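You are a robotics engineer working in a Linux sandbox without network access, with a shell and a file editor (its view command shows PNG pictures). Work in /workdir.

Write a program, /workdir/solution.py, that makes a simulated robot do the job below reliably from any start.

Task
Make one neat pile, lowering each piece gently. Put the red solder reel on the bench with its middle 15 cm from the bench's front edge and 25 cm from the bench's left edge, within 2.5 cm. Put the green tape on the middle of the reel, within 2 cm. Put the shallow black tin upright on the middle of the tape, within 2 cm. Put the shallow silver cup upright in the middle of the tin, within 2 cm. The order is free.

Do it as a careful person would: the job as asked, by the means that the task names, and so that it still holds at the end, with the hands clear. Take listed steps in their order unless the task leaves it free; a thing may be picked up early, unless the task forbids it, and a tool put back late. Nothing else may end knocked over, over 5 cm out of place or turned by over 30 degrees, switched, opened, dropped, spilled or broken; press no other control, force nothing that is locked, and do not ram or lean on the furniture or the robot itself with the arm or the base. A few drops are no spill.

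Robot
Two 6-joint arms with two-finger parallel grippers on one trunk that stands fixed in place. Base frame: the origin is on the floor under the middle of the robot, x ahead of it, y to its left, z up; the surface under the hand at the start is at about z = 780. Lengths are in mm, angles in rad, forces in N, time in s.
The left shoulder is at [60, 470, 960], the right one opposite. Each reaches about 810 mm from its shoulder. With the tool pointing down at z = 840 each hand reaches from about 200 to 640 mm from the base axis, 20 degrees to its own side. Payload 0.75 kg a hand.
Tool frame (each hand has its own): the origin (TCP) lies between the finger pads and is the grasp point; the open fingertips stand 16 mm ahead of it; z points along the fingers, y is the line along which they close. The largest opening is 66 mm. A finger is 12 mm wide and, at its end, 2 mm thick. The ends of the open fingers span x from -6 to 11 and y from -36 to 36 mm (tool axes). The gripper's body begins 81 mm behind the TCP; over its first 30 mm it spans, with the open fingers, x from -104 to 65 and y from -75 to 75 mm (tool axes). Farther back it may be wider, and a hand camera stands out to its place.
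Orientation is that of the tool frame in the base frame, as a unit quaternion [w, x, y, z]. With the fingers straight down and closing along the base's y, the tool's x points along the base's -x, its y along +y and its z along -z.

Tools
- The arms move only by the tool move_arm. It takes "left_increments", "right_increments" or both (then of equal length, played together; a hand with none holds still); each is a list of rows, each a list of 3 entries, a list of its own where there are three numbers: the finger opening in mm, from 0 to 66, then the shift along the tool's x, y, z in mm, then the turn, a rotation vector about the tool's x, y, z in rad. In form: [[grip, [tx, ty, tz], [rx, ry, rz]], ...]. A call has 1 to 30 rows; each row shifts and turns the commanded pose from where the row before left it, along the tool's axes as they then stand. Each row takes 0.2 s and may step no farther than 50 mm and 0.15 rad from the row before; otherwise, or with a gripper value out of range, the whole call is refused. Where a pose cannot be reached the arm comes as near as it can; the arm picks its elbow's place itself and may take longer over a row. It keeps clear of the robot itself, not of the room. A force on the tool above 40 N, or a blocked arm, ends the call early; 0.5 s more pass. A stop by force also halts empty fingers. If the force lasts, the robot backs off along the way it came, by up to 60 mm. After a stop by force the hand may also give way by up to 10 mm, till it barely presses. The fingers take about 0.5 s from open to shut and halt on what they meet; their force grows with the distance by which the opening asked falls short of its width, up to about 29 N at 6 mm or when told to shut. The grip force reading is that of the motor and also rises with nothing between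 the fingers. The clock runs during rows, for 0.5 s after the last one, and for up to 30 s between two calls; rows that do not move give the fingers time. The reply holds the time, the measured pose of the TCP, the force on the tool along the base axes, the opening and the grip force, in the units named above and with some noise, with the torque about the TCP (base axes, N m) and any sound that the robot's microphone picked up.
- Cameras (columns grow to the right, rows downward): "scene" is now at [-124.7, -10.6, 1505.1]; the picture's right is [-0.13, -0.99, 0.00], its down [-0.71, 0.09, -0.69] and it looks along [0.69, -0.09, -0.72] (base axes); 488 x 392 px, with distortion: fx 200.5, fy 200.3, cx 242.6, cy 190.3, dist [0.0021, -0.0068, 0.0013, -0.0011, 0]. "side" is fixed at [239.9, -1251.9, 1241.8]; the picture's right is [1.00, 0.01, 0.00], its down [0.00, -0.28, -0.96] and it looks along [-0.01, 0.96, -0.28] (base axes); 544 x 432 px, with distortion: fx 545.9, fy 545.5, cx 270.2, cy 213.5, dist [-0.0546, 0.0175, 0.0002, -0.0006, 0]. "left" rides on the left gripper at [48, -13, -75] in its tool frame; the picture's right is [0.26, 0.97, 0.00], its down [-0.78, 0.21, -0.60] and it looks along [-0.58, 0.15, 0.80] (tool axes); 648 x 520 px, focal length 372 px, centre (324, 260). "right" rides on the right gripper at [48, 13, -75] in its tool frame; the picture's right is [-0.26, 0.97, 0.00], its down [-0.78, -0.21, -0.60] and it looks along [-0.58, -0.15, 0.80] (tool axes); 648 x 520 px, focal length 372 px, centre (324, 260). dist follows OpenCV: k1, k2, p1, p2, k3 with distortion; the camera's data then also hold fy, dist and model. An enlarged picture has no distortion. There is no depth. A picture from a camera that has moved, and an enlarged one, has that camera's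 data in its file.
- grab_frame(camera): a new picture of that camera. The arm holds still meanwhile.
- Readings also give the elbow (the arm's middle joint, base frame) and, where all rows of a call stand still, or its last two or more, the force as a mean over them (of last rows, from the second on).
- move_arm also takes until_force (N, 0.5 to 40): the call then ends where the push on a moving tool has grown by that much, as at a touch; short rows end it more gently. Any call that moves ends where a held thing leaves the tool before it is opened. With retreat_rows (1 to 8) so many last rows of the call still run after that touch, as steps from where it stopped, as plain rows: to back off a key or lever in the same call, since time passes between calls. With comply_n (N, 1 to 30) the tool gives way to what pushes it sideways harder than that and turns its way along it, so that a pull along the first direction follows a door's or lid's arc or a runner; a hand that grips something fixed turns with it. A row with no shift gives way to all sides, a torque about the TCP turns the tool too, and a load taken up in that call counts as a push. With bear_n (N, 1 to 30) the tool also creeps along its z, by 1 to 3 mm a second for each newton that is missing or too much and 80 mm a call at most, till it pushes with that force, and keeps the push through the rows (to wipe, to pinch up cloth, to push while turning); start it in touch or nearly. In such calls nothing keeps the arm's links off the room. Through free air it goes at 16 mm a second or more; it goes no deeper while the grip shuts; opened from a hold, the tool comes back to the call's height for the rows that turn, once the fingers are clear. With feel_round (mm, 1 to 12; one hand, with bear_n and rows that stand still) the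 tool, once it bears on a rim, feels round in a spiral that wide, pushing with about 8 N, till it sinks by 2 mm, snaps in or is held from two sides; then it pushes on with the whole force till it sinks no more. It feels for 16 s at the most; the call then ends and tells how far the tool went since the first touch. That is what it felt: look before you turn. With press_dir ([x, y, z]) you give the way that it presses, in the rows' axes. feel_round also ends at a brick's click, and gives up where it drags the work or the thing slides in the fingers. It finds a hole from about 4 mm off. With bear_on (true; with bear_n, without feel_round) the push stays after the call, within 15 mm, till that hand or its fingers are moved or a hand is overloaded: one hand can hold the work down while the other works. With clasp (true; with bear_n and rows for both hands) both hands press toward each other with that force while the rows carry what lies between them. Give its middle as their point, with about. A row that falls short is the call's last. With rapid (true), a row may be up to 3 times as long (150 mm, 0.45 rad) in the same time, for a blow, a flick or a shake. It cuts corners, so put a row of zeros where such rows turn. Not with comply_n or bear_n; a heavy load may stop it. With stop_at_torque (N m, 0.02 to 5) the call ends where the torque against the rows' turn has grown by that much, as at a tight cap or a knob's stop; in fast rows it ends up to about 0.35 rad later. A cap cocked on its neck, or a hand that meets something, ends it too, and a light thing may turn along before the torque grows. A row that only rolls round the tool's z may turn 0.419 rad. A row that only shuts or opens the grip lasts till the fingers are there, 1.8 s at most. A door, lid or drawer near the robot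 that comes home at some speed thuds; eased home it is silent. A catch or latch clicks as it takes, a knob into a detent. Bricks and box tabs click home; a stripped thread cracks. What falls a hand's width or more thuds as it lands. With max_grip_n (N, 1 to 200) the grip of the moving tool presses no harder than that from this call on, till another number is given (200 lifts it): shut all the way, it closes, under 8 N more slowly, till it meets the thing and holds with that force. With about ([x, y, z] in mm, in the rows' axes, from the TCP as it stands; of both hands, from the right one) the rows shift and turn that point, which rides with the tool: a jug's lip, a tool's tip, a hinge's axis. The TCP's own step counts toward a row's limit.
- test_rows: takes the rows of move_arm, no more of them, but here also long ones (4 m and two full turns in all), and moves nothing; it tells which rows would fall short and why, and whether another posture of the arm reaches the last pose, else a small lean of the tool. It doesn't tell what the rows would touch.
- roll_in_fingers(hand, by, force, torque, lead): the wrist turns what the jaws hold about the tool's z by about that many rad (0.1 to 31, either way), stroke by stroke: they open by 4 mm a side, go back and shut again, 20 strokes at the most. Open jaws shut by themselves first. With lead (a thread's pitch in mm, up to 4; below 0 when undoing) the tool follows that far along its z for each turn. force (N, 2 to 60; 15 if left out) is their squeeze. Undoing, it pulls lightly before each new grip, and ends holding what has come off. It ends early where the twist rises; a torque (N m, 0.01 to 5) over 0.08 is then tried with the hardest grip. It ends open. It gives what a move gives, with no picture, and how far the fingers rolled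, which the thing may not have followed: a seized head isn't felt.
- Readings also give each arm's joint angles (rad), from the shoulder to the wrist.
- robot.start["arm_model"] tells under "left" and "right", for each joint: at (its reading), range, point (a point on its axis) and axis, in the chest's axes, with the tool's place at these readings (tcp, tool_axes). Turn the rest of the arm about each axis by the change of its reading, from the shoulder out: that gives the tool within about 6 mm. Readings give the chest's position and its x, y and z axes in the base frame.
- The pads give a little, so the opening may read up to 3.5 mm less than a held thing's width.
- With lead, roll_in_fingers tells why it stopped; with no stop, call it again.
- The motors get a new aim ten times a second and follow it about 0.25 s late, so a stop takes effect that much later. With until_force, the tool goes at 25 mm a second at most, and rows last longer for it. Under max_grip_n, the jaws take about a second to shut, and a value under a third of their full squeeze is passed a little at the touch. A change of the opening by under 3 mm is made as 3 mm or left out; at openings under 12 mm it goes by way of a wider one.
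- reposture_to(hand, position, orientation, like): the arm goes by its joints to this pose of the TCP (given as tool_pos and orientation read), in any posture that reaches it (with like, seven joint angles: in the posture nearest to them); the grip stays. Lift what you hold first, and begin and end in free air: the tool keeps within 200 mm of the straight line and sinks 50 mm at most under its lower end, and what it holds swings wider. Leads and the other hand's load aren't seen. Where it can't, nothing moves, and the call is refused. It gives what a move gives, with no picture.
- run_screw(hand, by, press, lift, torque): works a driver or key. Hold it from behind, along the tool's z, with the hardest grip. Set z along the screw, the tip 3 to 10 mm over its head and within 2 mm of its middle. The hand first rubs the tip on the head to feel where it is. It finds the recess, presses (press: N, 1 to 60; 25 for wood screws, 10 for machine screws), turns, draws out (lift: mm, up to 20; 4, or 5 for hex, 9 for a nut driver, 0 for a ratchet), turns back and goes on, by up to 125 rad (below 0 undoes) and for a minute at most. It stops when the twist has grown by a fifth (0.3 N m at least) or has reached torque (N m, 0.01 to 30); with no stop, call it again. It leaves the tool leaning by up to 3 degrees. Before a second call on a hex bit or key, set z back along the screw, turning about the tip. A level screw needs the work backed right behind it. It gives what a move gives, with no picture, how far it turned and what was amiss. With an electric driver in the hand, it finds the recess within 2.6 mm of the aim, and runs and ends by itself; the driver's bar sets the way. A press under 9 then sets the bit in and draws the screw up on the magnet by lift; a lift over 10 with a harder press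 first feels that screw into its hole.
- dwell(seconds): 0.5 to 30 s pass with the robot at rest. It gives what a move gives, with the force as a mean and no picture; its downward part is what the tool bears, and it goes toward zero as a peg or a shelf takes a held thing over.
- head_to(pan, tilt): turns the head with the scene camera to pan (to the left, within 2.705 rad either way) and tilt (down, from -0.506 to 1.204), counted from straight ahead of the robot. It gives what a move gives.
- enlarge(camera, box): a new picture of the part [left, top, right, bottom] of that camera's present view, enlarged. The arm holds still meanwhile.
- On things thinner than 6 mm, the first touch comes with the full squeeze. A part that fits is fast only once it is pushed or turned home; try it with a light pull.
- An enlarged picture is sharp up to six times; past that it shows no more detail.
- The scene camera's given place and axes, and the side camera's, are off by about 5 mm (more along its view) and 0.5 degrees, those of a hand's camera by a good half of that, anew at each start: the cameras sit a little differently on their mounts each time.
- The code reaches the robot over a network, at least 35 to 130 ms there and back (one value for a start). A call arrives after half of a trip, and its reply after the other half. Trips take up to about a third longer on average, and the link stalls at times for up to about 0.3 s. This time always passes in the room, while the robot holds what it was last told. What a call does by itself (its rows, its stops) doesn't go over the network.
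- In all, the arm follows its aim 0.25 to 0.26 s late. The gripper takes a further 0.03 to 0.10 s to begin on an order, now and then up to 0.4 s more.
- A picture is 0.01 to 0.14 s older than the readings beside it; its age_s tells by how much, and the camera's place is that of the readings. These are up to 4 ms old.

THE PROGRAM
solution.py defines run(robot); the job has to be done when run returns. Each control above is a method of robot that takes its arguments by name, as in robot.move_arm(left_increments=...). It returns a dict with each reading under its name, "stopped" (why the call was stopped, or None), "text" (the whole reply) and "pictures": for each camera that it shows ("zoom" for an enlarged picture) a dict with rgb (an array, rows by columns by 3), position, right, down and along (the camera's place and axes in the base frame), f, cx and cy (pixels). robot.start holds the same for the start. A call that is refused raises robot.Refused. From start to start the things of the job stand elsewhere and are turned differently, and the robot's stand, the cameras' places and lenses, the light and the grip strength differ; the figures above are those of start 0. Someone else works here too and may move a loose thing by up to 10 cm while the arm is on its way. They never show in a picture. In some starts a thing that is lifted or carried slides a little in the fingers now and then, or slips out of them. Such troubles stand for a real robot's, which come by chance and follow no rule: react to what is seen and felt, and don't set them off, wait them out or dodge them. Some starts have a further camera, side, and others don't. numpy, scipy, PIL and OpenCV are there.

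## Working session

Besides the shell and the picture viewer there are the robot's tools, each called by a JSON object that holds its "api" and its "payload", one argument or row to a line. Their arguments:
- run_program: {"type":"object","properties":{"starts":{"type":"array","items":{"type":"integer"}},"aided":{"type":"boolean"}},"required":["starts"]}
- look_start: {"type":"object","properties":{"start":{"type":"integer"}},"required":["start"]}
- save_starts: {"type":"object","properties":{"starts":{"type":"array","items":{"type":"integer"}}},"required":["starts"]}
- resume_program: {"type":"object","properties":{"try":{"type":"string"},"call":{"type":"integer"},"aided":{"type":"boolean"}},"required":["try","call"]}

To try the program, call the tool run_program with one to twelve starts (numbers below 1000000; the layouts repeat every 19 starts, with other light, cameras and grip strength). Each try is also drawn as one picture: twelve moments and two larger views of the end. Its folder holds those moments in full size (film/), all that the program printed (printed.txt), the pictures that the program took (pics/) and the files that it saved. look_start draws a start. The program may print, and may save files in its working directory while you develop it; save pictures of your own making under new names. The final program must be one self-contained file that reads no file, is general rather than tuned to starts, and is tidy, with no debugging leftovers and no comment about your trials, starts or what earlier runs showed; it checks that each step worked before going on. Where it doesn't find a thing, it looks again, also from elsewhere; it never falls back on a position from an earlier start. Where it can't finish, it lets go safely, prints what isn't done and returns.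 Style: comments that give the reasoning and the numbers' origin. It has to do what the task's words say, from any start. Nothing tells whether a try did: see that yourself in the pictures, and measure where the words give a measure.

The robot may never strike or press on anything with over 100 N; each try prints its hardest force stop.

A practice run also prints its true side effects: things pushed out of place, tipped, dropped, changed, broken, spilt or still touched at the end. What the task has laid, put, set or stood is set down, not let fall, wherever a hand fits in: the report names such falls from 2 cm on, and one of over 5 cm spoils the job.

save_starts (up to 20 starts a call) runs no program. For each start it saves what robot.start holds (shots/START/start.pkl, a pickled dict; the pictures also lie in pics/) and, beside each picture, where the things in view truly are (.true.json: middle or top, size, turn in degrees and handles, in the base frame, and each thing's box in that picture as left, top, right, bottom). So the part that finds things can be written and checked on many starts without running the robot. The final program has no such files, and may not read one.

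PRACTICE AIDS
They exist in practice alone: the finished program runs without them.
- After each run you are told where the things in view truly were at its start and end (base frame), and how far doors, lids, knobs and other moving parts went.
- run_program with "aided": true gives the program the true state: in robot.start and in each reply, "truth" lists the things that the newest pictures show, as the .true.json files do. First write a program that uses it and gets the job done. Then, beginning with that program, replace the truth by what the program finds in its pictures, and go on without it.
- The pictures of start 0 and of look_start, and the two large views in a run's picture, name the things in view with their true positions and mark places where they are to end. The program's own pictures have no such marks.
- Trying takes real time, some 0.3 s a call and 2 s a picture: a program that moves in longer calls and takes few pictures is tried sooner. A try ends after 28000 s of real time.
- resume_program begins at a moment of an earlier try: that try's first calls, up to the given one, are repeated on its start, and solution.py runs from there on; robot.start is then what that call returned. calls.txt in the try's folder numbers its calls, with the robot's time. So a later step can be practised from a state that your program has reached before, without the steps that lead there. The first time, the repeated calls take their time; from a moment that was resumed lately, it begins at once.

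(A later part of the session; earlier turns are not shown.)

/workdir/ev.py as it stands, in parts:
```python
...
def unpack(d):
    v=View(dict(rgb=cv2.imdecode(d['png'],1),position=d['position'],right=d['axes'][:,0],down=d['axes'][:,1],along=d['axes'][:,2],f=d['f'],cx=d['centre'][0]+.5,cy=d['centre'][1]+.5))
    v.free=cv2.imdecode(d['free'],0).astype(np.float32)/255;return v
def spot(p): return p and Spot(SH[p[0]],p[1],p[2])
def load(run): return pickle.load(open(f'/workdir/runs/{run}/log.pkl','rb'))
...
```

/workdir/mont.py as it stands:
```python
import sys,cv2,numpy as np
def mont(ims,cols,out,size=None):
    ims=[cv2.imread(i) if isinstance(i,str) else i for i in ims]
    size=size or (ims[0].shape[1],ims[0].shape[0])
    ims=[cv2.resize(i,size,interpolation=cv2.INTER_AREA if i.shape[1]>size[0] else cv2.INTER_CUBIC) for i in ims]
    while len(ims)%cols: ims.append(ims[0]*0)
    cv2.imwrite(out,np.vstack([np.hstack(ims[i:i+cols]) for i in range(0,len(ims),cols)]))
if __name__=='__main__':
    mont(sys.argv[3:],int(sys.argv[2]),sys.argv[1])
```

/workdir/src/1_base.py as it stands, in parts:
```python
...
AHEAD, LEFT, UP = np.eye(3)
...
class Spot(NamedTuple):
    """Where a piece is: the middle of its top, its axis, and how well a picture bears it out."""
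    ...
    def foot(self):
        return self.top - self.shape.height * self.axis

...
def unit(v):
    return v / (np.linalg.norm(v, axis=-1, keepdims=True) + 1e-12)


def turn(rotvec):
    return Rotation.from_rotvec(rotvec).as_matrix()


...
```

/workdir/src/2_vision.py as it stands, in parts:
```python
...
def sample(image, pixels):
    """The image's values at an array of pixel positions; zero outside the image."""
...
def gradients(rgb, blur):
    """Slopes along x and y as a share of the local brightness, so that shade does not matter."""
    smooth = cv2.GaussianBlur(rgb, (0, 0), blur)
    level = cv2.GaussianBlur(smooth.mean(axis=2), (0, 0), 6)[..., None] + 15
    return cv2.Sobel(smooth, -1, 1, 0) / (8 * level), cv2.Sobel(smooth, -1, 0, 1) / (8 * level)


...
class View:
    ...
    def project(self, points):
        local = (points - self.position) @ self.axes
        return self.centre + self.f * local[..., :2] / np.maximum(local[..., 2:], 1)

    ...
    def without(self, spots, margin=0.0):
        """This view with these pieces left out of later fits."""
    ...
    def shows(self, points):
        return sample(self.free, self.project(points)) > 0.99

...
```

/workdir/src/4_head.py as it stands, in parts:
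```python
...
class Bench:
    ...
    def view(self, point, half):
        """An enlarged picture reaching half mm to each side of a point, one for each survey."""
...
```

```bash
cd /workdir && cat ev.py edges.py
```

```text
import pickle,sys,glob,time
exec(''.join(l for f in sorted(glob.glob('/workdir/src/*.py')) for l in open(f) if '#DEV' not in l))
from mont import mont
np.set_printoptions(suppress=True,linewidth=200,precision=1)
SH={s.name:s for s in PILE}
def unpack(d):
    v=View(dict(rgb=cv2.imdecode(d['png'],1),position=d['position'],right=d['axes'][:,0],down=d['axes'][:,1],along=d['axes'][:,2],f=d['f'],cx=d['centre'][0]+.5,cy=d['centre'][1]+.5))
    v.free=cv2.imdecode(d['free'],0).astype(np.float32)/255;return v
def spot(p): return p and Spot(SH[p[0]],p[1],p[2])
def load(run): return pickle.load(open(f'/workdir/runs/{run}/log.pkl','rb'))
def draw(v,spots,label='',crop=None,size=420):
    im=(255*(v.rgb[...,::-1]/255)**.7).astype(np.uint8).copy()
    c,_=cv2.findContours((v.free>0).astype(np.uint8),cv2.RETR_LIST,cv2.CHAIN_APPROX_NONE);cv2.drawContours(im,c,-1,(255,120,0),1)
    if crop is None: m=np.array(im.shape[1::-1])/2;h=m[0]
    else: m=v.project(crop);h=70*v.scale(crop)
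    z=size/(2*h);A=np.array([[z,0,size/2-z*m[0]],[0,z,size/2-z*m[1]]]);im=cv2.warpAffine(im,A,(size,size),flags=cv2.INTER_CUBIC)
    for s,col in zip(spots,((0,255,255),(255,0,255),(0,255,0))):
        if s is None: continue
        P=s.points(s.shape.edges);ok=v.unshaded(s,s.shape.edges)&v.shows(P)
        for p in v.project(P[:,::2][ok[:,::2]]): cv2.circle(im,tuple(np.round((A[:,:2]@p+A[:,2])*8).astype(int)),7,col,-1,cv2.LINE_AA,3)
    cv2.putText(im,label,(4,16),0,.5,(255,255,255),2);cv2.putText(im,label,(4,16),0,.5,(0,0,0),1)
    return im
def show(run,ns,cols=4,crop=True,size=380):
    ims=[draw(unpack(e[2]),[spot(e[6]),None if e[6] else spot(e[3])],f'{e[1]} {e[3][0]} {e[7] and round(e[7],2)}',e[3][1] if crop else None,size) for e in load(run) if e[0]=='find' and e[1] in ns]
    mont(ims,cols,'/workdir/pics/a.png')
if __name__=='__main__': show(sys.argv[1],[int(a) for a in sys.argv[2:] if a!='full'],crop='full' not in sys.argv)
from ev import *
def edges(runs,cols=4,size=(380,305),only=None):
    ims=[]
    for run in runs:
        for e in load(run):
            if e[0]=='edge' and abs(e[3][1][0])>.5 and (only is None or (run,e[1]) in only):
                v=unpack(e[2]);r=bench_edge(v,*e[3]);im=(255*(v.rgb[...,::-1]/255)**.6).astype(np.uint8).copy();im[v.free<.5]//=2
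                if r:
                    P=e[3][0]+r[0]*r[1]+np.linspace(-150,150,16)[:,None]*np.cross(UP,r[1])
                    for p in v.project(P): cv2.circle(im,tuple(p.round().astype(int)),3,(0,255,255),-1)
                cv2.putText(im,f'{run[4:]} {e[1]} {r and round(r[0])}',(5,505),0,1,(0,255,0),2);ims.append(im)
    mont(ims,cols,'pics/a.png',size)
if __name__=='__main__': edges(sys.argv[1:])
```

```bash
cd /workdir && cat > e2.py <<'E'
from ev import *
import sys
ims=[]
for run in sys.argv[1:]:
    for e in load(run):
        if e[0]=='edge' and abs(e[3][1][1])>.5:
            v=unpack(e[2]);r=e[4];im=(255*(v.rgb[...,::-1]/255)**.6).astype(np.uint8).copy()
            if r:
                P=e[3][0]+r[0]*r[1]+np.linspace(-240,240,13)[:,None]*np.cross(UP,r[1])
                for p in v.project(P): cv2.circle(im,tuple(p.round().astype(int)),2,(0,255,255),-1)
            cv2.putText(im,f'{run[4:]} {e[1]} {r and round(r[0])}',(5,25),0,1,(0,255,0),2);ims.append(im);print(im.shape)
mont(ims,3,'pics/a.png',(620,496))
E
python3 e2.py 008_start5 008_start9
```

```text
(392, 488, 3)
(392, 488, 3)
(392, 488, 3)
(392, 488, 3)
(392, 488, 3)
```

View /workdir/pics/a.png

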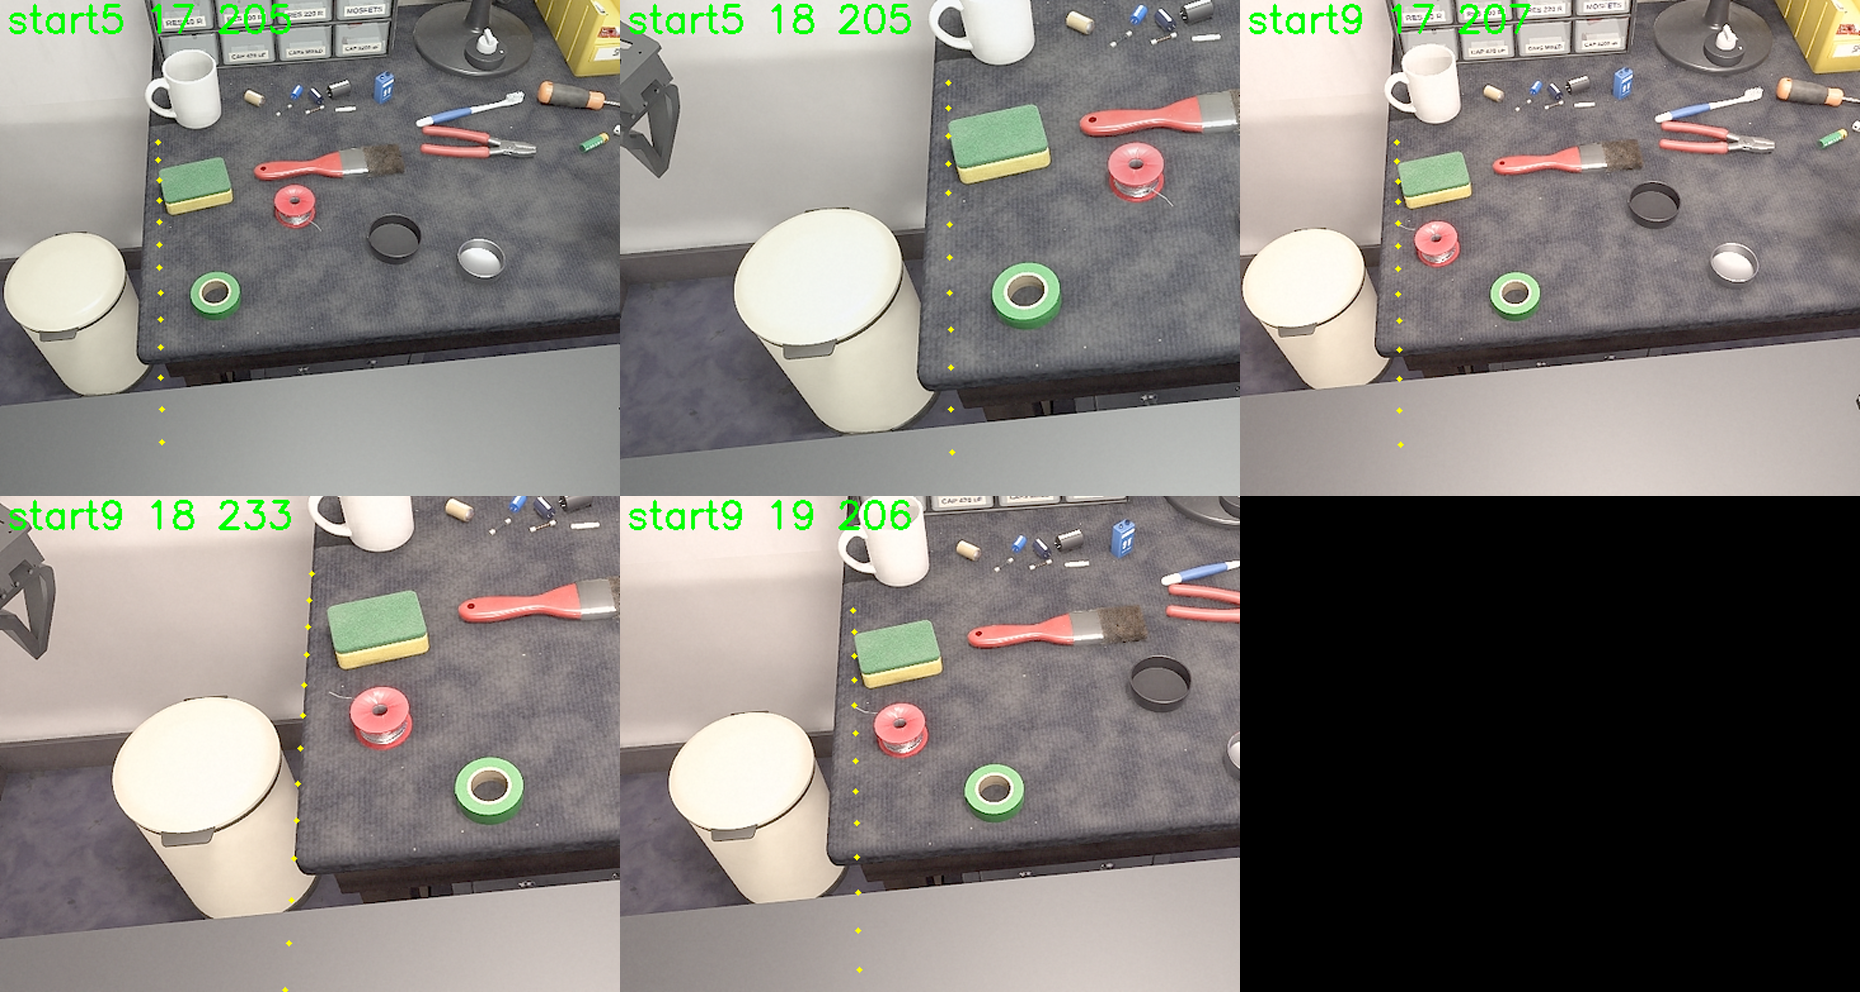

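```bash
cd /workdir && ls runs shots | head -60; python3 - <<'E'
from ev import *
L=load('008_start5')
for e in L:
    if e[0]=='call' and e[4].get('truth'):
        print(e[1],e[2],[ (t['name'],t.get('top')) for t in e[4]['truth'] if 'bench' in t['name']]);
        if e[1]>20: break
E
cat runs/008_start5/calls.txt | head -30
```

```text
runs:
002_start0
003_start0
004_start1
004_start10
004_start13
004_start2
004_start4
004_start6
005_start1
006_start0
006_start2
006_start3
006_start4
006_start5
006_start6
006_start7
006_start8
007_start8
008_start11
008_start12
008_start2
008_start5
008_start8
008_start9

shots:
0
1
10
11
12
13
14
15
16
17
18
2
3
4
5
6
7
8
9
1 head_to [('bench front strip', [365.0, -600.0, 780.0])]
2 grab_frame [('bench front strip', [365.0, -600.0, 780.0])]
3 grab_frame [('bench front strip', [365.0, -600.0, 780.0])]
4 move_arm [('bench front strip', [365.0, -600.0, 780.0])]
5 grab_frame [('bench front strip', [365.0, -600.0, 780.0])]
6 move_arm [('bench front strip', [365.0, -600.0, 780.0])]
7 grab_frame [('bench front strip', [365.0, -600.0, 780.0])]
8 grab_frame [('bench front strip', [365.0, -600.0, 780.0])]
9 move_arm [('bench front strip', [365.0, -600.0, 780.0])]
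10 grab_frame [('bench front strip', [365.0, -600.0, 780.0])]
11 move_arm [('bench front strip', [365.0, -600.0, 780.0])]
12 grab_frame [('bench front strip', [365.0, -600.0, 780.0])]
13 enlarge [('bench front strip', [365.0, -600.0, 780.0])]
14 enlarge [('bench front strip', [365.0, -600.0, 780.0])]
15 enlarge [('bench front strip', [365.0, -600.0, 780.0])]
16 enlarge [('bench front strip', [365.0, -600.0, 780.0])]
17 enlarge [('bench front strip', [365.0, -600.0, 780.0])]
18 enlarge [('bench front strip', [365.0, -600.0, 780.0])]
19 move_arm [('bench front strip', [365.0, -600.0, 780.0])]
20 grab_frame [('bench front strip', [365.0, -600.0, 780.0])]
21 move_arm [('bench front strip', [365.0, -600.0, 780.0])]
1 1.1 s head_to
2 1.2 s grab_frame
3 1.3 s grab_frame
4 4.5 s move_arm
5 4.6 s grab_frame
6 6.8 s move_arm
7 6.9 s grab_frame
8 7.8 s grab_frame
9 10.4 s move_arm
10 10.4 s grab_frame
11 12.7 s move_arm
12 12.7 s grab_frame
13 13.3 s enlarge
14 14.3 s enlarge
15 15.5 s enlarge
16 16.7 s enlarge
17 17.4 s enlarge
18 17.9 s enlarge
19 22.5 s move_arm
20 22.5 s grab_frame
21 27.7 s move_arm
22 33.5 s move_arm
23 33.6 s grab_frame
24 39.9 s move_arm
25 39.9 s enlarge
26 40.1 s enlarge
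27 40.3 s enlarge
28 40.6 s enlarge
29 40.8 s enlarge
30 45.2 s move_arm
```

```bash
cd /workdir && python3 edges.py 008_start8 008_start12 008_start11 008_start2 008_start5 008_start9
```

```text
(no output)
```

View /workdir/pics/a.png

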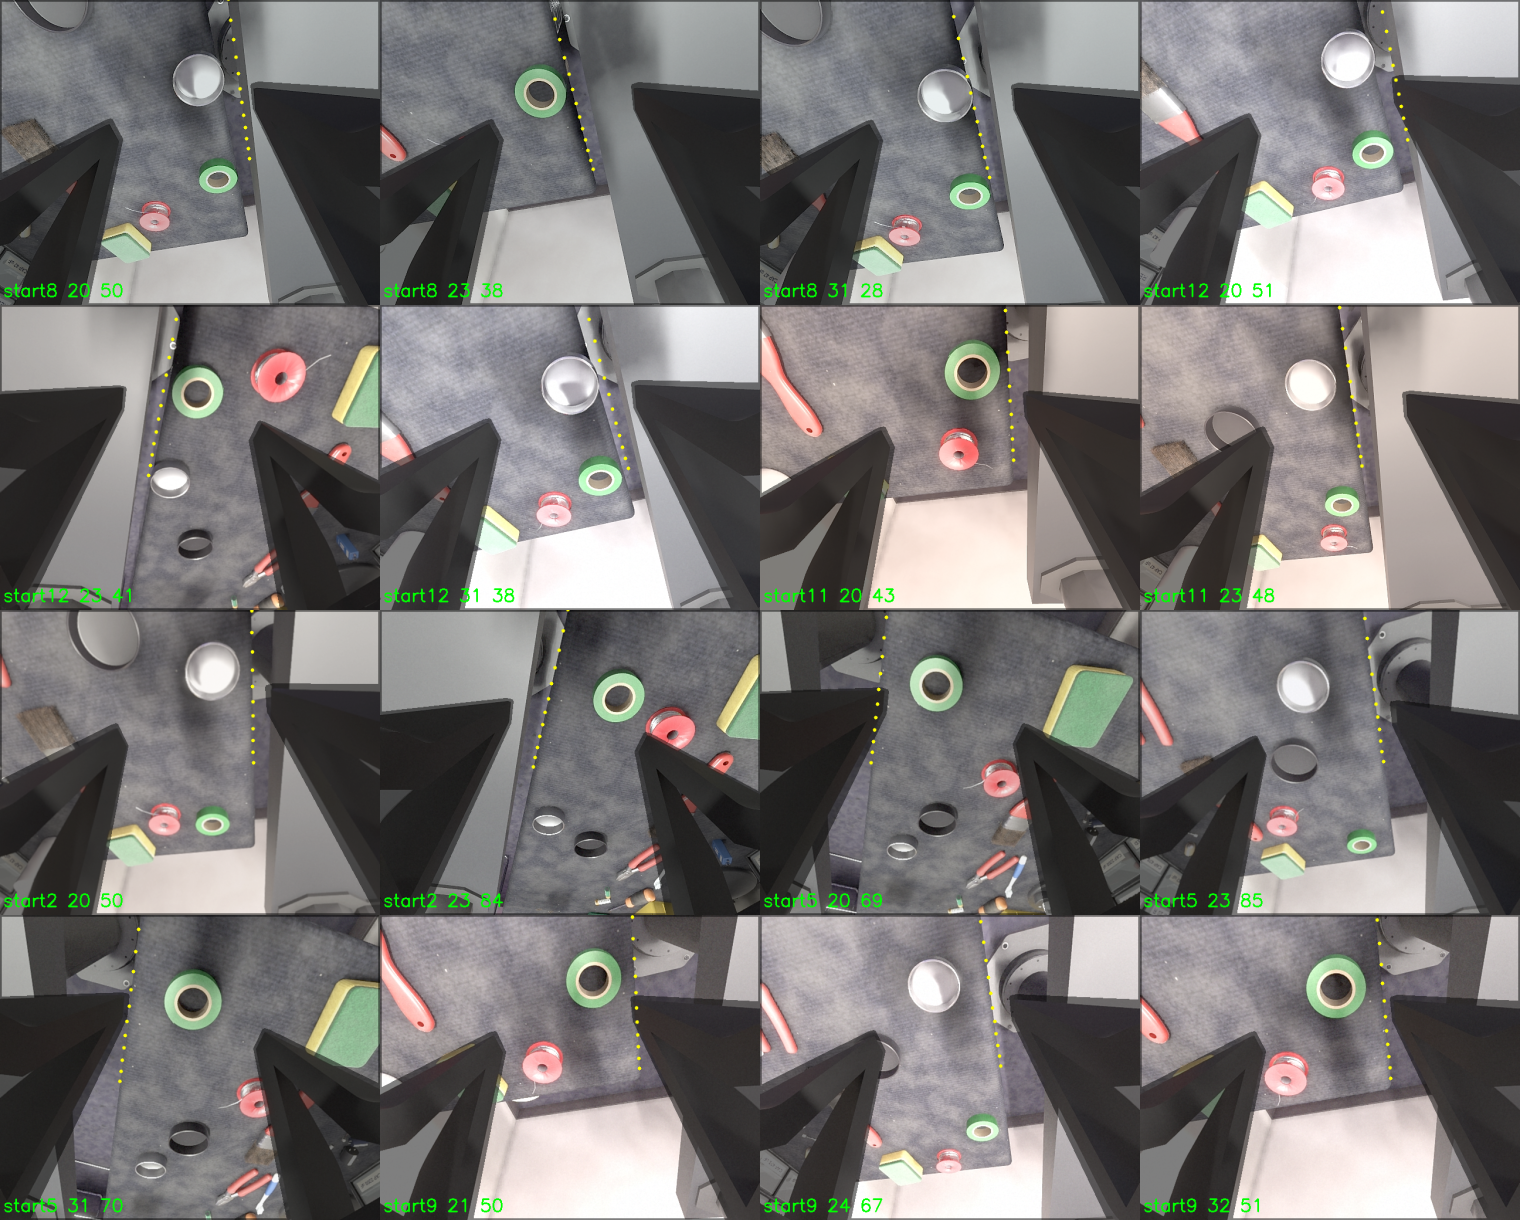

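```bash
cd /workdir && ls shots/0 shots/0/pics; python3 - <<'E'
import json,glob
for s in range(19):
    T={}
    for f in glob.glob(f'shots/{s}/**/*.true.json',recursive=True):
        d=json.load(open(f)); d=d if isinstance(d,list) else d.get('things',d.get('truth'))
        for t in d: T[t['name']]=t
    st=T['bench front strip']['top']
    print(s,'front',st[0]-115,'left',st[1]+770,T['bench front strip'].get('yaw'),[ (k[:5],[round(x) for x in T[k]['centre'][:2]]) for k in ('reel of solder wire','insulating tape','black parts tin','tip cleaner cup') if k in T])
E
```

```text
shots/0:
pics
start.pkl

shots/0/pics:
000_left.json
000_left.png
000_left.true.json
000_right.json
000_right.png
000_right.true.json
000_scene.json
000_scene.png
000_scene.true.json
000_side.json
000_side.png
000_side.true.json
0 front 200.0 left 170.0 -90.0 [('reel ', [356, 24]), ('insul', [244, 44]), ('black', [340, -335]), ('tip c', [238, -255])]
1 front 250.0 left 220.0 -90.0 [('reel ', [402, 79]), ('insul', [282, 75]), ('black', [387, -193]), ('tip c', [280, -41])]
2 front 200.0 left 270.0 -90.0 [('reel ', [377, 110]), ('insul', [284, 144]), ('black', [357, -184]), ('tip c', [251, -126])]
3 front 250.0 left 220.0 -90.0 [('reel ', [427, 60]), ('insul', [297, 94]), ('black', [439, -221]), ('tip c', [337, -264])]
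4 front 200.0 left 220.0 -90.0 [('reel ', [377, 60]), ('insul', [273, 115]), ('black', [370, -207]), ('tip c', [265, -102])]
5 front 250.0 left 170.0 -90.0 [('reel ', [446, -54]), ('insul', [322, 66]), ('black', [386, -179]), ('tip c', [336, -286])]
6 front 250.0 left 220.0 -90.0 [('reel ', [399, 52]), ('insul', [294, 102]), ('black', [448, -173]), ('tip c', [315, -189])]
7 front 200.0 left 170.0 -90.0 [('reel ', [377, 10]), ('insul', [266, 43]), ('black', [313, -265]), ('tip c', [243, -136])]
8 front 200.0 left 220.0 -90.0 [('reel ', [377, 60]), ('insul', [235, 3]), ('black', [344, -287]), ('tip c', [227, -164])]
9 front 250.0 left 170.0 -90.0 [('reel ', [402, 96]), ('insul', [302, -12]), ('black', [433, -218]), ('tip c', [318, -301])]
10 front 200.0 left 270.0 -90.0 [('reel ', [362, 149]), ('insul', [272, 174]), ('black', [293, -79]), ('tip c', [232, 20])]
11 front 200.0 left 220.0 -90.0 [('reel ', [272, 120]), ('insul', [245, 5]), ('black', [373, -172]), ('tip c', [247, -218])]
12 front 200.0 left 170.0 -90.0 [('reel ', [335, 82]), ('insul', [235, 34]), ('black', [310, -270]), ('tip c', [228, -110])]
13 front 200.0 left 270.0 -90.0 [('reel ', [253, 185]), ('insul', [227, 77]), ('black', [317, -160]), ('tip c', [262, -30])]
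14 front 200.0 left 220.0 -90.0 [('reel ', [335, 39]), ('insul', [232, 35]), ('black', [355, -179]), ('tip c', [243, -175])]
15 front 200.0 left 270.0 -90.0 [('reel ', [369, 169]), ('insul', [246, 99]), ('black', [381, -142]), ('tip c', [261, -167])]
16 front 250.0 left 170.0 -90.0 [('reel ', [400, 11]), ('insul', [284, 53]), ('black', [423, -231]), ('tip c', [301, -125])]
17 front 200.0 left 220.0 -90.0 [('reel ', [377, 60]), ('insul', [255, 102]), ('black', [384, -263]), ('tip c', [268, -188])]
18 front 200.0 left 220.0 -90.0 [('reel ', [398, 24]), ('insul', [269, 118]), ('black', [400, -222]), ('tip c', [240, -195])]
```

```bash
cd /workdir && cat > e3.py <<'E'
from ev import *
ims=[]
def rect(v,origin,outward,along,out,run):
    along=unit(along-(along@outward)*outward)
    grid=origin+out[None,:,None]*outward+run[:,None,None]*along
    im=sample(v.rgb,v.project(grid));fr=v.shows(grid)
    im=(255*np.clip(im[...,::-1]/np.percentile(im[fr],60)*.55,0,1)**.8).astype(np.uint8);im[~fr]//=3
    return im
for run in sys.argv[1:]:
    for e in load(run):
        if e[0]=='edge' and abs(e[3][1][0])>.5:
            v=unpack(e[2]);o,outw,reach,al=e[3]
            im=rect(v,o,outw,al,np.arange(-40,110,.7),np.arange(-120,330,.7)).copy()
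            cv2.putText(im,f'{run[9:]} {e[1]} {e[4] and round(e[4][0])}',(2,15),0,.5,(0,255,0),1);ims.append(im)
mont(ims,8,'pics/a.png')
E
python3 e3.py 008_start8 008_start12 008_start11 008_start2 008_start5 008_start9
```

```text
(no output)
```

View /workdir/pics/a.png

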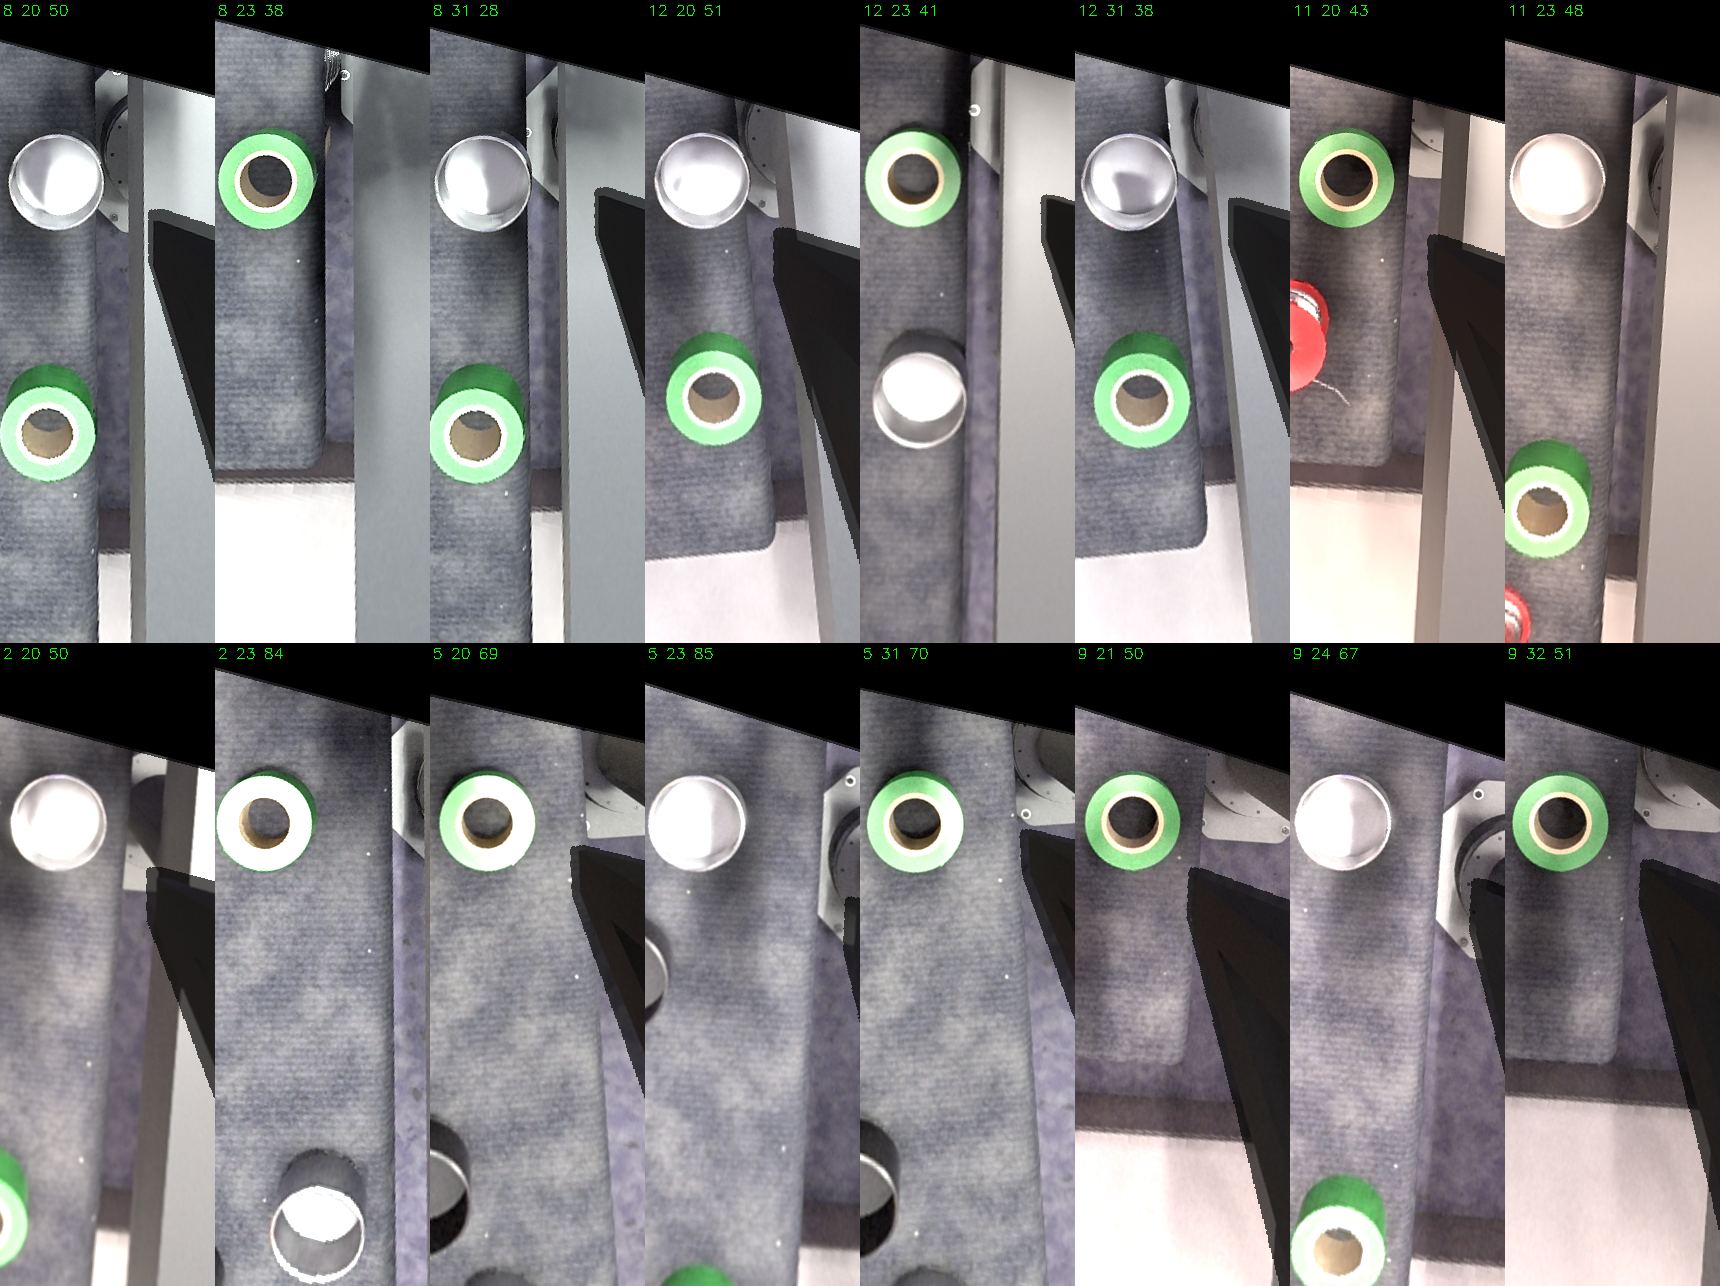

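```bash
cd /workdir && cat > e4.py <<'E'
from ev import *
import os,json
FR={0:200,1:250,2:200,3:250,4:200,5:250,6:250,7:200,8:200,9:250,10:200,11:200,12:200,13:200,14:200,15:200,16:250,17:200,18:200}
LE={0:170,1:220,2:270,3:220,4:220,5:170,6:220,7:170,8:220,9:170,10:270,11:220,12:170,13:270,14:220,15:270,16:170,17:220,18:220}
NAMES = {'reel': 'reel of solder wire', 'tape': 'insulating tape', 'tin': 'black parts tin', 'cup': 'tip cleaner cup'}
def tr(T,n):
    t=T[NAMES[n]];c=np.array(t['centre'],float)
    if n=='reel': c-=turn([0,0,np.radians(t['yaw'])])@[10.3,7.3,0]
    return c
def collect():
    D=[]
    for run in sorted(os.listdir('runs')):
        if not os.path.exists(f'runs/{run}/log.pkl') or run<'005': continue
        s=int(run.split('start')[1])%19;T={};last=None;head={}
        for e in load(run):
            if e[0]=='call':
                T.update({t['name']:t for t in e[4].get('truth',[])});lastcall=e[2]
            elif e[0]=='find' and e[6]:
                last=e[6]
                if lastcall=='enlarge': 
                    sp=spot(e[6]);v=e[2]['position'];sg=sp.top-v;head[sp.shape.name]=Spot(sp.shape,sp.top+sg*(780-sp.foot[2])/sg[2])
            elif e[0]=='edge' and T:
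                a=list(e[3])
                if len(a)<4 or np.ndim(a[3])==0 or len(a[3])!=3: a=a[:3]+[AHEAD if abs(a[1][1])>.5 else LEFT*np.sign((e[2]['axes'][:,2])[1])]
                if abs(a[1][1])>.5:
                    off=np.mean([head[n].top[1]-tr(T,n)[1] for n in head if n in('reel','tape')])
                    D.append(('L',run,e[1],e[2],a,LE[s]+off-a[0][1],[]))
                else:
                    o=a[0]-head[last[0]].foot
                    D.append(('F',run,e[1],e[2],a,tr(T,last[0])[0]-FR[s],[(h.shape.name,h.top+o,h.axis) for h in head.values()]))
    pickle.dump(D,open('edges.pkl','wb'));print(len(D))
if __name__=='__main__': collect()
E
python3 e4.py
cat > e5.py <<'E'
from ev import *
D=pickle.load(open('edges.pkl','rb'))
def lines(view,origin,outward,reach,along,blur=1.8,sm=31,G=0.012,n=5):
    along = unit(along - (along @ outward) * outward)
    out, run = np.arange(0.0, reach), np.arange(-80.0, 240.0)
    leans = np.arange(-0.16, 0.161, 0.005)
    ev=[];fr=[]
    for lean in leans:
        grid = origin + (out + lean*run[:,None])[...,None] * outward + run[:, None, None] * along
        px=view.project(grid)
        im=cv2.blur(sample(view.rgb,px),(1,sm))
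        free=cv2.erode((sample(view.free,px)>.99).astype(np.float32),np.ones((sm//2*1+1,9)))
        gx,_=gradients(im,blur)
        m=(gx**2).mean(axis=2)
        pk=m/(m+G**2)*(m>=maximum_filter(m,(1,5)))*free
        ev.append(cv2.dilate(pk.astype(np.float32),np.ones((1,3))).sum(0)/np.maximum(free.sum(0),0.4*len(run)))
    S=np.array(ev);res=[]
    for _ in range(n):
        i,j=np.unravel_index(S.argmax(),S.shape);res.append((out[j],leans[i],S[i,j]))
        a=(out[None]+leans[:,None]*run[0])-(out[j]+leans[i]*run[0]);b=(out[None]+leans[:,None]*run[-1])-(out[j]+leans[i]*run[-1])
        S=S*~((a*b<=0)|(np.minimum(abs(a),abs(b))<4))
    return sorted(res)
if __name__=='__main__':
  for k,run,n,v,a,t,sp in D:
    v=unpack(v).without([spot(s) for s in sp],6)
    r=lines(v,*a)
    print(k,run[2:3],run[9:],n,'true',round(t),' '.join(f"{'*' if abs(d-t)<7 else ''}{d:.0f}/{l*100:.0f}:{s:.2f}" for d,l,s in r))
E
time python3 e5.py
```

```text
57
L 5 1 17 true 164 8/16:0.34 21/15:0.51 128/9:0.43 155/0:0.62 *160/1:0.82
F 5 1 19 true 30 *31/4:0.85 44/2:0.32 54/5:0.79 101/6:0.81 122/6:0.53
F 5 1 22 true 32 25/10:0.70 *30/10:0.98 54/6:0.71 104/4:0.58 123/9:0.56
L 6 0 17 true 113 3/-1:0.27 80/6:0.39 102/-1:0.48 *107/-1:0.95 133/2:0.26
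F 6 0 19 true 38 5/11:0.33 *32/4:0.69 *39/7:0.43 60/2:0.69 71/1:1.00
F 6 0 22 true 44 36/-2:0.89 *42/-2:0.95 *49/-2:0.28 65/-3:0.95 79/-3:1.01
L 6 2 17 true 227 3/0:0.47 54/8:0.40 92/16:0.45 216/1:0.57 *221/1:0.99
F 6 2 19 true 51 32/-16:0.47 44/-6:0.94 *51/-5:0.41 74/-7:0.88 93/-7:1.01
F 6 2 22 true 84 4/-12:0.39 76/1:0.78 *81/1:0.89 104/0:0.54 127/-0:0.65
L 6 3 17 true 175 15/12:0.38 27/16:0.60 148/4:0.42 *169/-1:0.64 *175/-0:0.88
F 6 3 19 true 47 *43/-3:0.86 *50/-3:0.52 69/13:0.35 116/-4:0.50 146/-2:0.57
F 6 3 22 true 87 8/7:0.27 68/-3:0.31 *84/0:0.82 157/-1:0.60 197/3:0.48
F 6 3 30 true 170 19/13:0.36 49/15:0.28 63/15:0.28 78/15:0.32 *165/-10:0.25
L 6 4 17 true 178 4/9:0.43 39/16:0.49 159/-2:0.36 169/-0:0.52 *176/-1:0.92
F 6 4 19 true 65 4/3:0.62 11/2:0.38 *63/-2:0.80 87/1:0.68 107/2:0.67
F 6 4 22 true 73 9/3:0.35 64/2:0.73 *70/3:0.92 93/3:0.92 115/1:0.58
L 6 5 17 true 125 3/2:0.43 62/11:0.39 88/9:0.42 114/2:0.48 *119/2:0.91
F 6 5 19 true 72 4/-14:0.36 *68/3:0.88 *75/2:0.62 141/2:0.45 172/5:0.54
F 6 5 22 true 86 5/6:0.36 *83/-3:0.81 *91/-1:0.46 158/-4:0.71 195/-2:0.79
L 6 6 17 true 166 3/-2:0.30 22/16:0.42 135/3:0.37 153/-1:0.52 158/0:0.87
F 6 6 19 true 44 37/6:0.89 *42/7:0.98 61/3:0.74 114/7:0.52 137/7:0.57
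F 6 6 22 true 65 14/-0:0.41 *63/1:0.81 99/11:0.39 137/-2:0.72 168/3:0.70
L 6 7 17 true 123 3/2:0.50 66/10:0.35 91/9:0.45 114/2:0.45 *120/1:0.94
F 6 7 19 true 43 5/12:0.54 36/5:0.79 *42/7:0.45 66/3:0.81 79/3:0.99
F 6 7 22 true 66 6/7:0.37 58/1:0.79 *63/1:0.90 86/2:0.99 107/2:0.92
L 6 8 17 true 161 5/-2:0.32 24/16:0.57 103/4:0.34 128/9:0.47 *155/0:0.84
F 6 8 19 true 27 20/2:0.76 *26/1:0.88 34/1:0.95 49/1:0.74 55/1:0.98
F 6 8 22 true 35 *32/-1:0.69 43/-3:0.35 56/1:0.81 67/0:0.93 99/8:0.45
L 8 11 17 true 275 48/-0:0.32 135/16:0.46 248/4:0.38 266/-0:0.56 *272/-1:0.86
L 8 11 18 true 275 3/3:0.35 137/13:0.43 248/4:0.39 266/0:0.49 *273/-0:0.86
F 8 11 20 true 45 4/3:0.48 36/-4:0.84 *43/-4:0.46 66/-6:0.81 84/-6:1.01
F 8 11 23 true 47 39/-5:0.90 *47/-6:0.99 54/-7:0.98 69/-6:0.75 77/-7:0.99
L 8 12 17 true 226 87/12:0.46 166/10:0.39 191/8:0.42 216/1:0.51 *221/1:0.93
L 8 12 18 true 226 87/12:0.46 166/10:0.39 191/8:0.42 216/0:0.40 *221/1:0.92
F 8 12 20 true 28 4/6:0.33 19/13:0.92 52/9:0.80 62/9:0.82 80/13:0.44
F 8 12 23 true 35 17/-4:0.49 *31/-2:0.59 *37/-0:0.86 51/-3:0.78 61/-2:0.99
F 8 12 31 true 28 *22/11:0.76 *28/10:0.89 36/11:0.84 50/10:0.79 58/10:1.00
L 8 2 17 true 337 9/-3:0.44 33/1:0.45 198/16:0.48 326/-0:0.50 *331/0:1.00
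L 8 2 18 true 337 9/-2:0.44 33/1:0.44 198/16:0.54 326/0:0.56 *331/1:1.00
F 8 2 20 true 51 4/-10:0.39 22/-2:0.33 42/-5:0.75 74/-8:0.83 96/-7:1.01
F 8 2 23 true 84 76/2:0.73 *84/1:0.99 92/0:0.72 106/1:0.70 112/1:0.99
L 8 5 17 true 235 3/-16:0.47 101/-1:0.44 109/-3:0.49 225/1:0.55 *229/1:0.82
L 8 5 18 true 235 9/1:0.44 91/13:0.49 204/5:0.44 225/2:0.49 *229/2:0.82
F 8 5 20 true 72 4/-12:0.32 63/8:0.58 *68/8:0.86 140/4:0.44 175/7:0.54
F 8 5 23 true 86 26/15:0.44 79/-3:0.80 107/11:0.47 157/-7:0.65 184/-5:0.72
F 8 5 31 true 72 3/-12:0.35 *67/5:0.87 *73/5:0.70 140/10:0.38 176/5:0.47
L 8 8 17 true 271 94/-5:0.45 131/16:0.56 243/3:0.42 260/-1:0.48 *265/0:0.86
L 8 8 18 true 271 94/-5:0.46 131/16:0.59 243/3:0.42 260/-1:0.51 *265/-0:0.85
F 8 8 20 true 27 *22/2:0.83 *29/2:0.45 50/0:0.69 61/1:1.01 86/5:0.45
F 8 8 23 true 35 12/5:0.38 22/5:0.49 *34/3:0.73 57/0:0.79 144/4:0.46
F 8 8 31 true 27 20/3:0.89 *27/2:0.96 39/1:0.85 49/2:0.60 54/2:0.91
L 8 9 17 true 237 43/8:0.40 92/12:0.52 207/4:0.50 226/2:0.39 *230/2:0.82
L 8 9 18 true 237 3/-1:0.40 70/-8:0.37 92/12:0.53 198/8:0.47 *230/2:0.82
L 8 9 19 true 237 3/-1:0.42 43/8:0.39 92/12:0.55 207/4:0.48 *230/2:0.84
F 8 9 21 true 52 14/4:0.40 *50/-9:0.70 *58/-8:0.34 120/-7:0.43 155/-7:0.55
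F 8 9 24 true 68 61/-6:0.90 *68/-7:0.79 78/-9:0.83 140/-10:0.53 165/-8:0.55
F 8 9 32 true 52 4/5:0.46 44/-3:0.72 *51/0:0.41 118/2:0.41 154/-6:0.48
real	1m13.084s
user	1m16.862s
sys	0m3.333s
```

```bash
cd /workdir && cat > e6.py <<'E'
from ev import *
from multiprocessing import Pool
cv2.setNumThreads(1)
D=pickle.load(open('edges.pkl','rb'))
def prof(view,origin,outward,reach,along,blur,sm,Gs):
    along = unit(along - (along @ outward) * outward)
    out, run = np.arange(-10.0, reach), np.arange(-80.0, 240.0,2)
    leans = np.arange(-0.16, 0.161, 0.005)
    ev=[]
    for lean in leans:
        grid = origin + (out + lean*run[:,None])[...,None] * outward + run[:, None, None] * along
        px=view.project(grid)
        im=cv2.blur(sample(view.rgb,px),(1,sm))
        free=cv2.erode((sample(view.free,px)>.99).astype(np.float32),np.ones((sm,9)))
        gx,_=gradients(im,blur)
        m=(gx**2).mean(axis=2);pk=(m>=maximum_filter(m,(1,5)))*free
        ev.append([cv2.dilate((m/(m+G**2)*pk).astype(np.float32),np.ones((1,3))).sum(0)/np.maximum(free.sum(0),0.4*len(run)) for G in Gs])
    return np.array(ev).max(0)[:,10:]
Gs=(0.008,0.012,0.016,0.02,0.03)
def one(a):
    (k,run,n,v,a,t,sp),blur,sm=a
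    v=unpack(v).without([spot(s) for s in sp],6)
    P=prof(v,*a[:2],min(a[2],t+20),a[3],blur,sm,Gs);t=int(t)
    return P[:,max(t-12,0):t+4].max(1),P[:,:max(t-22,1)].max(1)
if __name__=='__main__':
  np.set_printoptions(precision=2)
  with Pool(2) as p:
    for blur,sm in ((1.2,15),(1.8,7),(1.8,15),(1.8,31),(2.5,15),(2.5,31)):
        DD=[d for d in D if not(d[0]=='F' and d[5]>150)]
        R=np.array(p.map(one,[(d,blur,sm) for d in DD]))
        for k in 'LF':
            r=R[[d[0]==k for d in DD]];s=np.sort(r[:,0],0);f=np.sort(r[:,1],0)
            print(blur,sm,k,'true min',s[0],s[2],'false max',f[-1],f[-3])
E
time python3 e6.py
```

```text
1.2 15 L true min [0.87 0.87 0.86 0.85 0.83] [0.87 0.87 0.86 0.86 0.84] false max [0.8  0.7  0.62 0.57 0.5 ] [0.79 0.68 0.6  0.56 0.49]
1.2 15 F true min [0.63 0.58 0.55 0.53 0.48] [0.76 0.72 0.69 0.65 0.56] false max [0.77 0.69 0.61 0.54 0.43] [0.71 0.63 0.57 0.52 0.41]
1.8 7 L true min [0.83 0.82 0.81 0.8  0.78] [0.83 0.82 0.82 0.81 0.79] false max [0.62 0.57 0.53 0.5  0.44] [0.61 0.52 0.49 0.46 0.41]
1.8 7 F true min [0.69 0.66 0.63 0.59 0.47] [0.74 0.7  0.65 0.61 0.52] false max [0.68 0.6  0.52 0.44 0.34] [0.57 0.51 0.45 0.41 0.34]
1.8 15 L true min [0.82 0.81 0.8  0.8  0.77] [0.83 0.82 0.81 0.8  0.78] false max [0.67 0.62 0.57 0.54 0.46] [0.63 0.57 0.52 0.49 0.44]
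1.8 15 F true min [0.63 0.6  0.56 0.52 0.43] [0.69 0.66 0.63 0.6  0.51] false max [0.66 0.57 0.51 0.47 0.4 ] [0.61 0.54 0.47 0.42 0.33]
1.8 31 L true min [0.82 0.8  0.79 0.78 0.76] [0.84 0.82 0.81 0.8  0.78] false max [0.72 0.66 0.62 0.59 0.53] [0.71 0.65 0.61 0.58 0.52]
1.8 31 F true min [0.4  0.39 0.36 0.3  0.19] [0.49 0.48 0.46 0.44 0.39] false max [0.75 0.69 0.63 0.58 0.46] [0.7  0.58 0.51 0.47 0.36]
2.5 15 L true min [0.78 0.77 0.76 0.75 0.71] [0.78 0.78 0.77 0.76 0.72] false max [0.61 0.56 0.52 0.49 0.41] [0.57 0.52 0.49 0.46 0.39]
2.5 15 F true min [0.61 0.59 0.57 0.54 0.43] [0.69 0.67 0.62 0.58 0.46] false max [0.63 0.53 0.44 0.38 0.32] [0.55 0.48 0.41 0.37 0.3 ]
2.5 31 L true min [0.78 0.77 0.76 0.75 0.71] [0.78 0.77 0.76 0.75 0.71] false max [0.68 0.62 0.59 0.55 0.49] [0.65 0.6  0.56 0.53 0.47]
2.5 31 F true min [0.39 0.38 0.31 0.23 0.18] [0.49 0.45 0.43 0.4  0.32] false max [0.65 0.55 0.48 0.42 0.35] [0.64 0.52 0.44 0.4  0.31]
real	0m58.643s
user	1m46.824s
sys	0m2.053s
```

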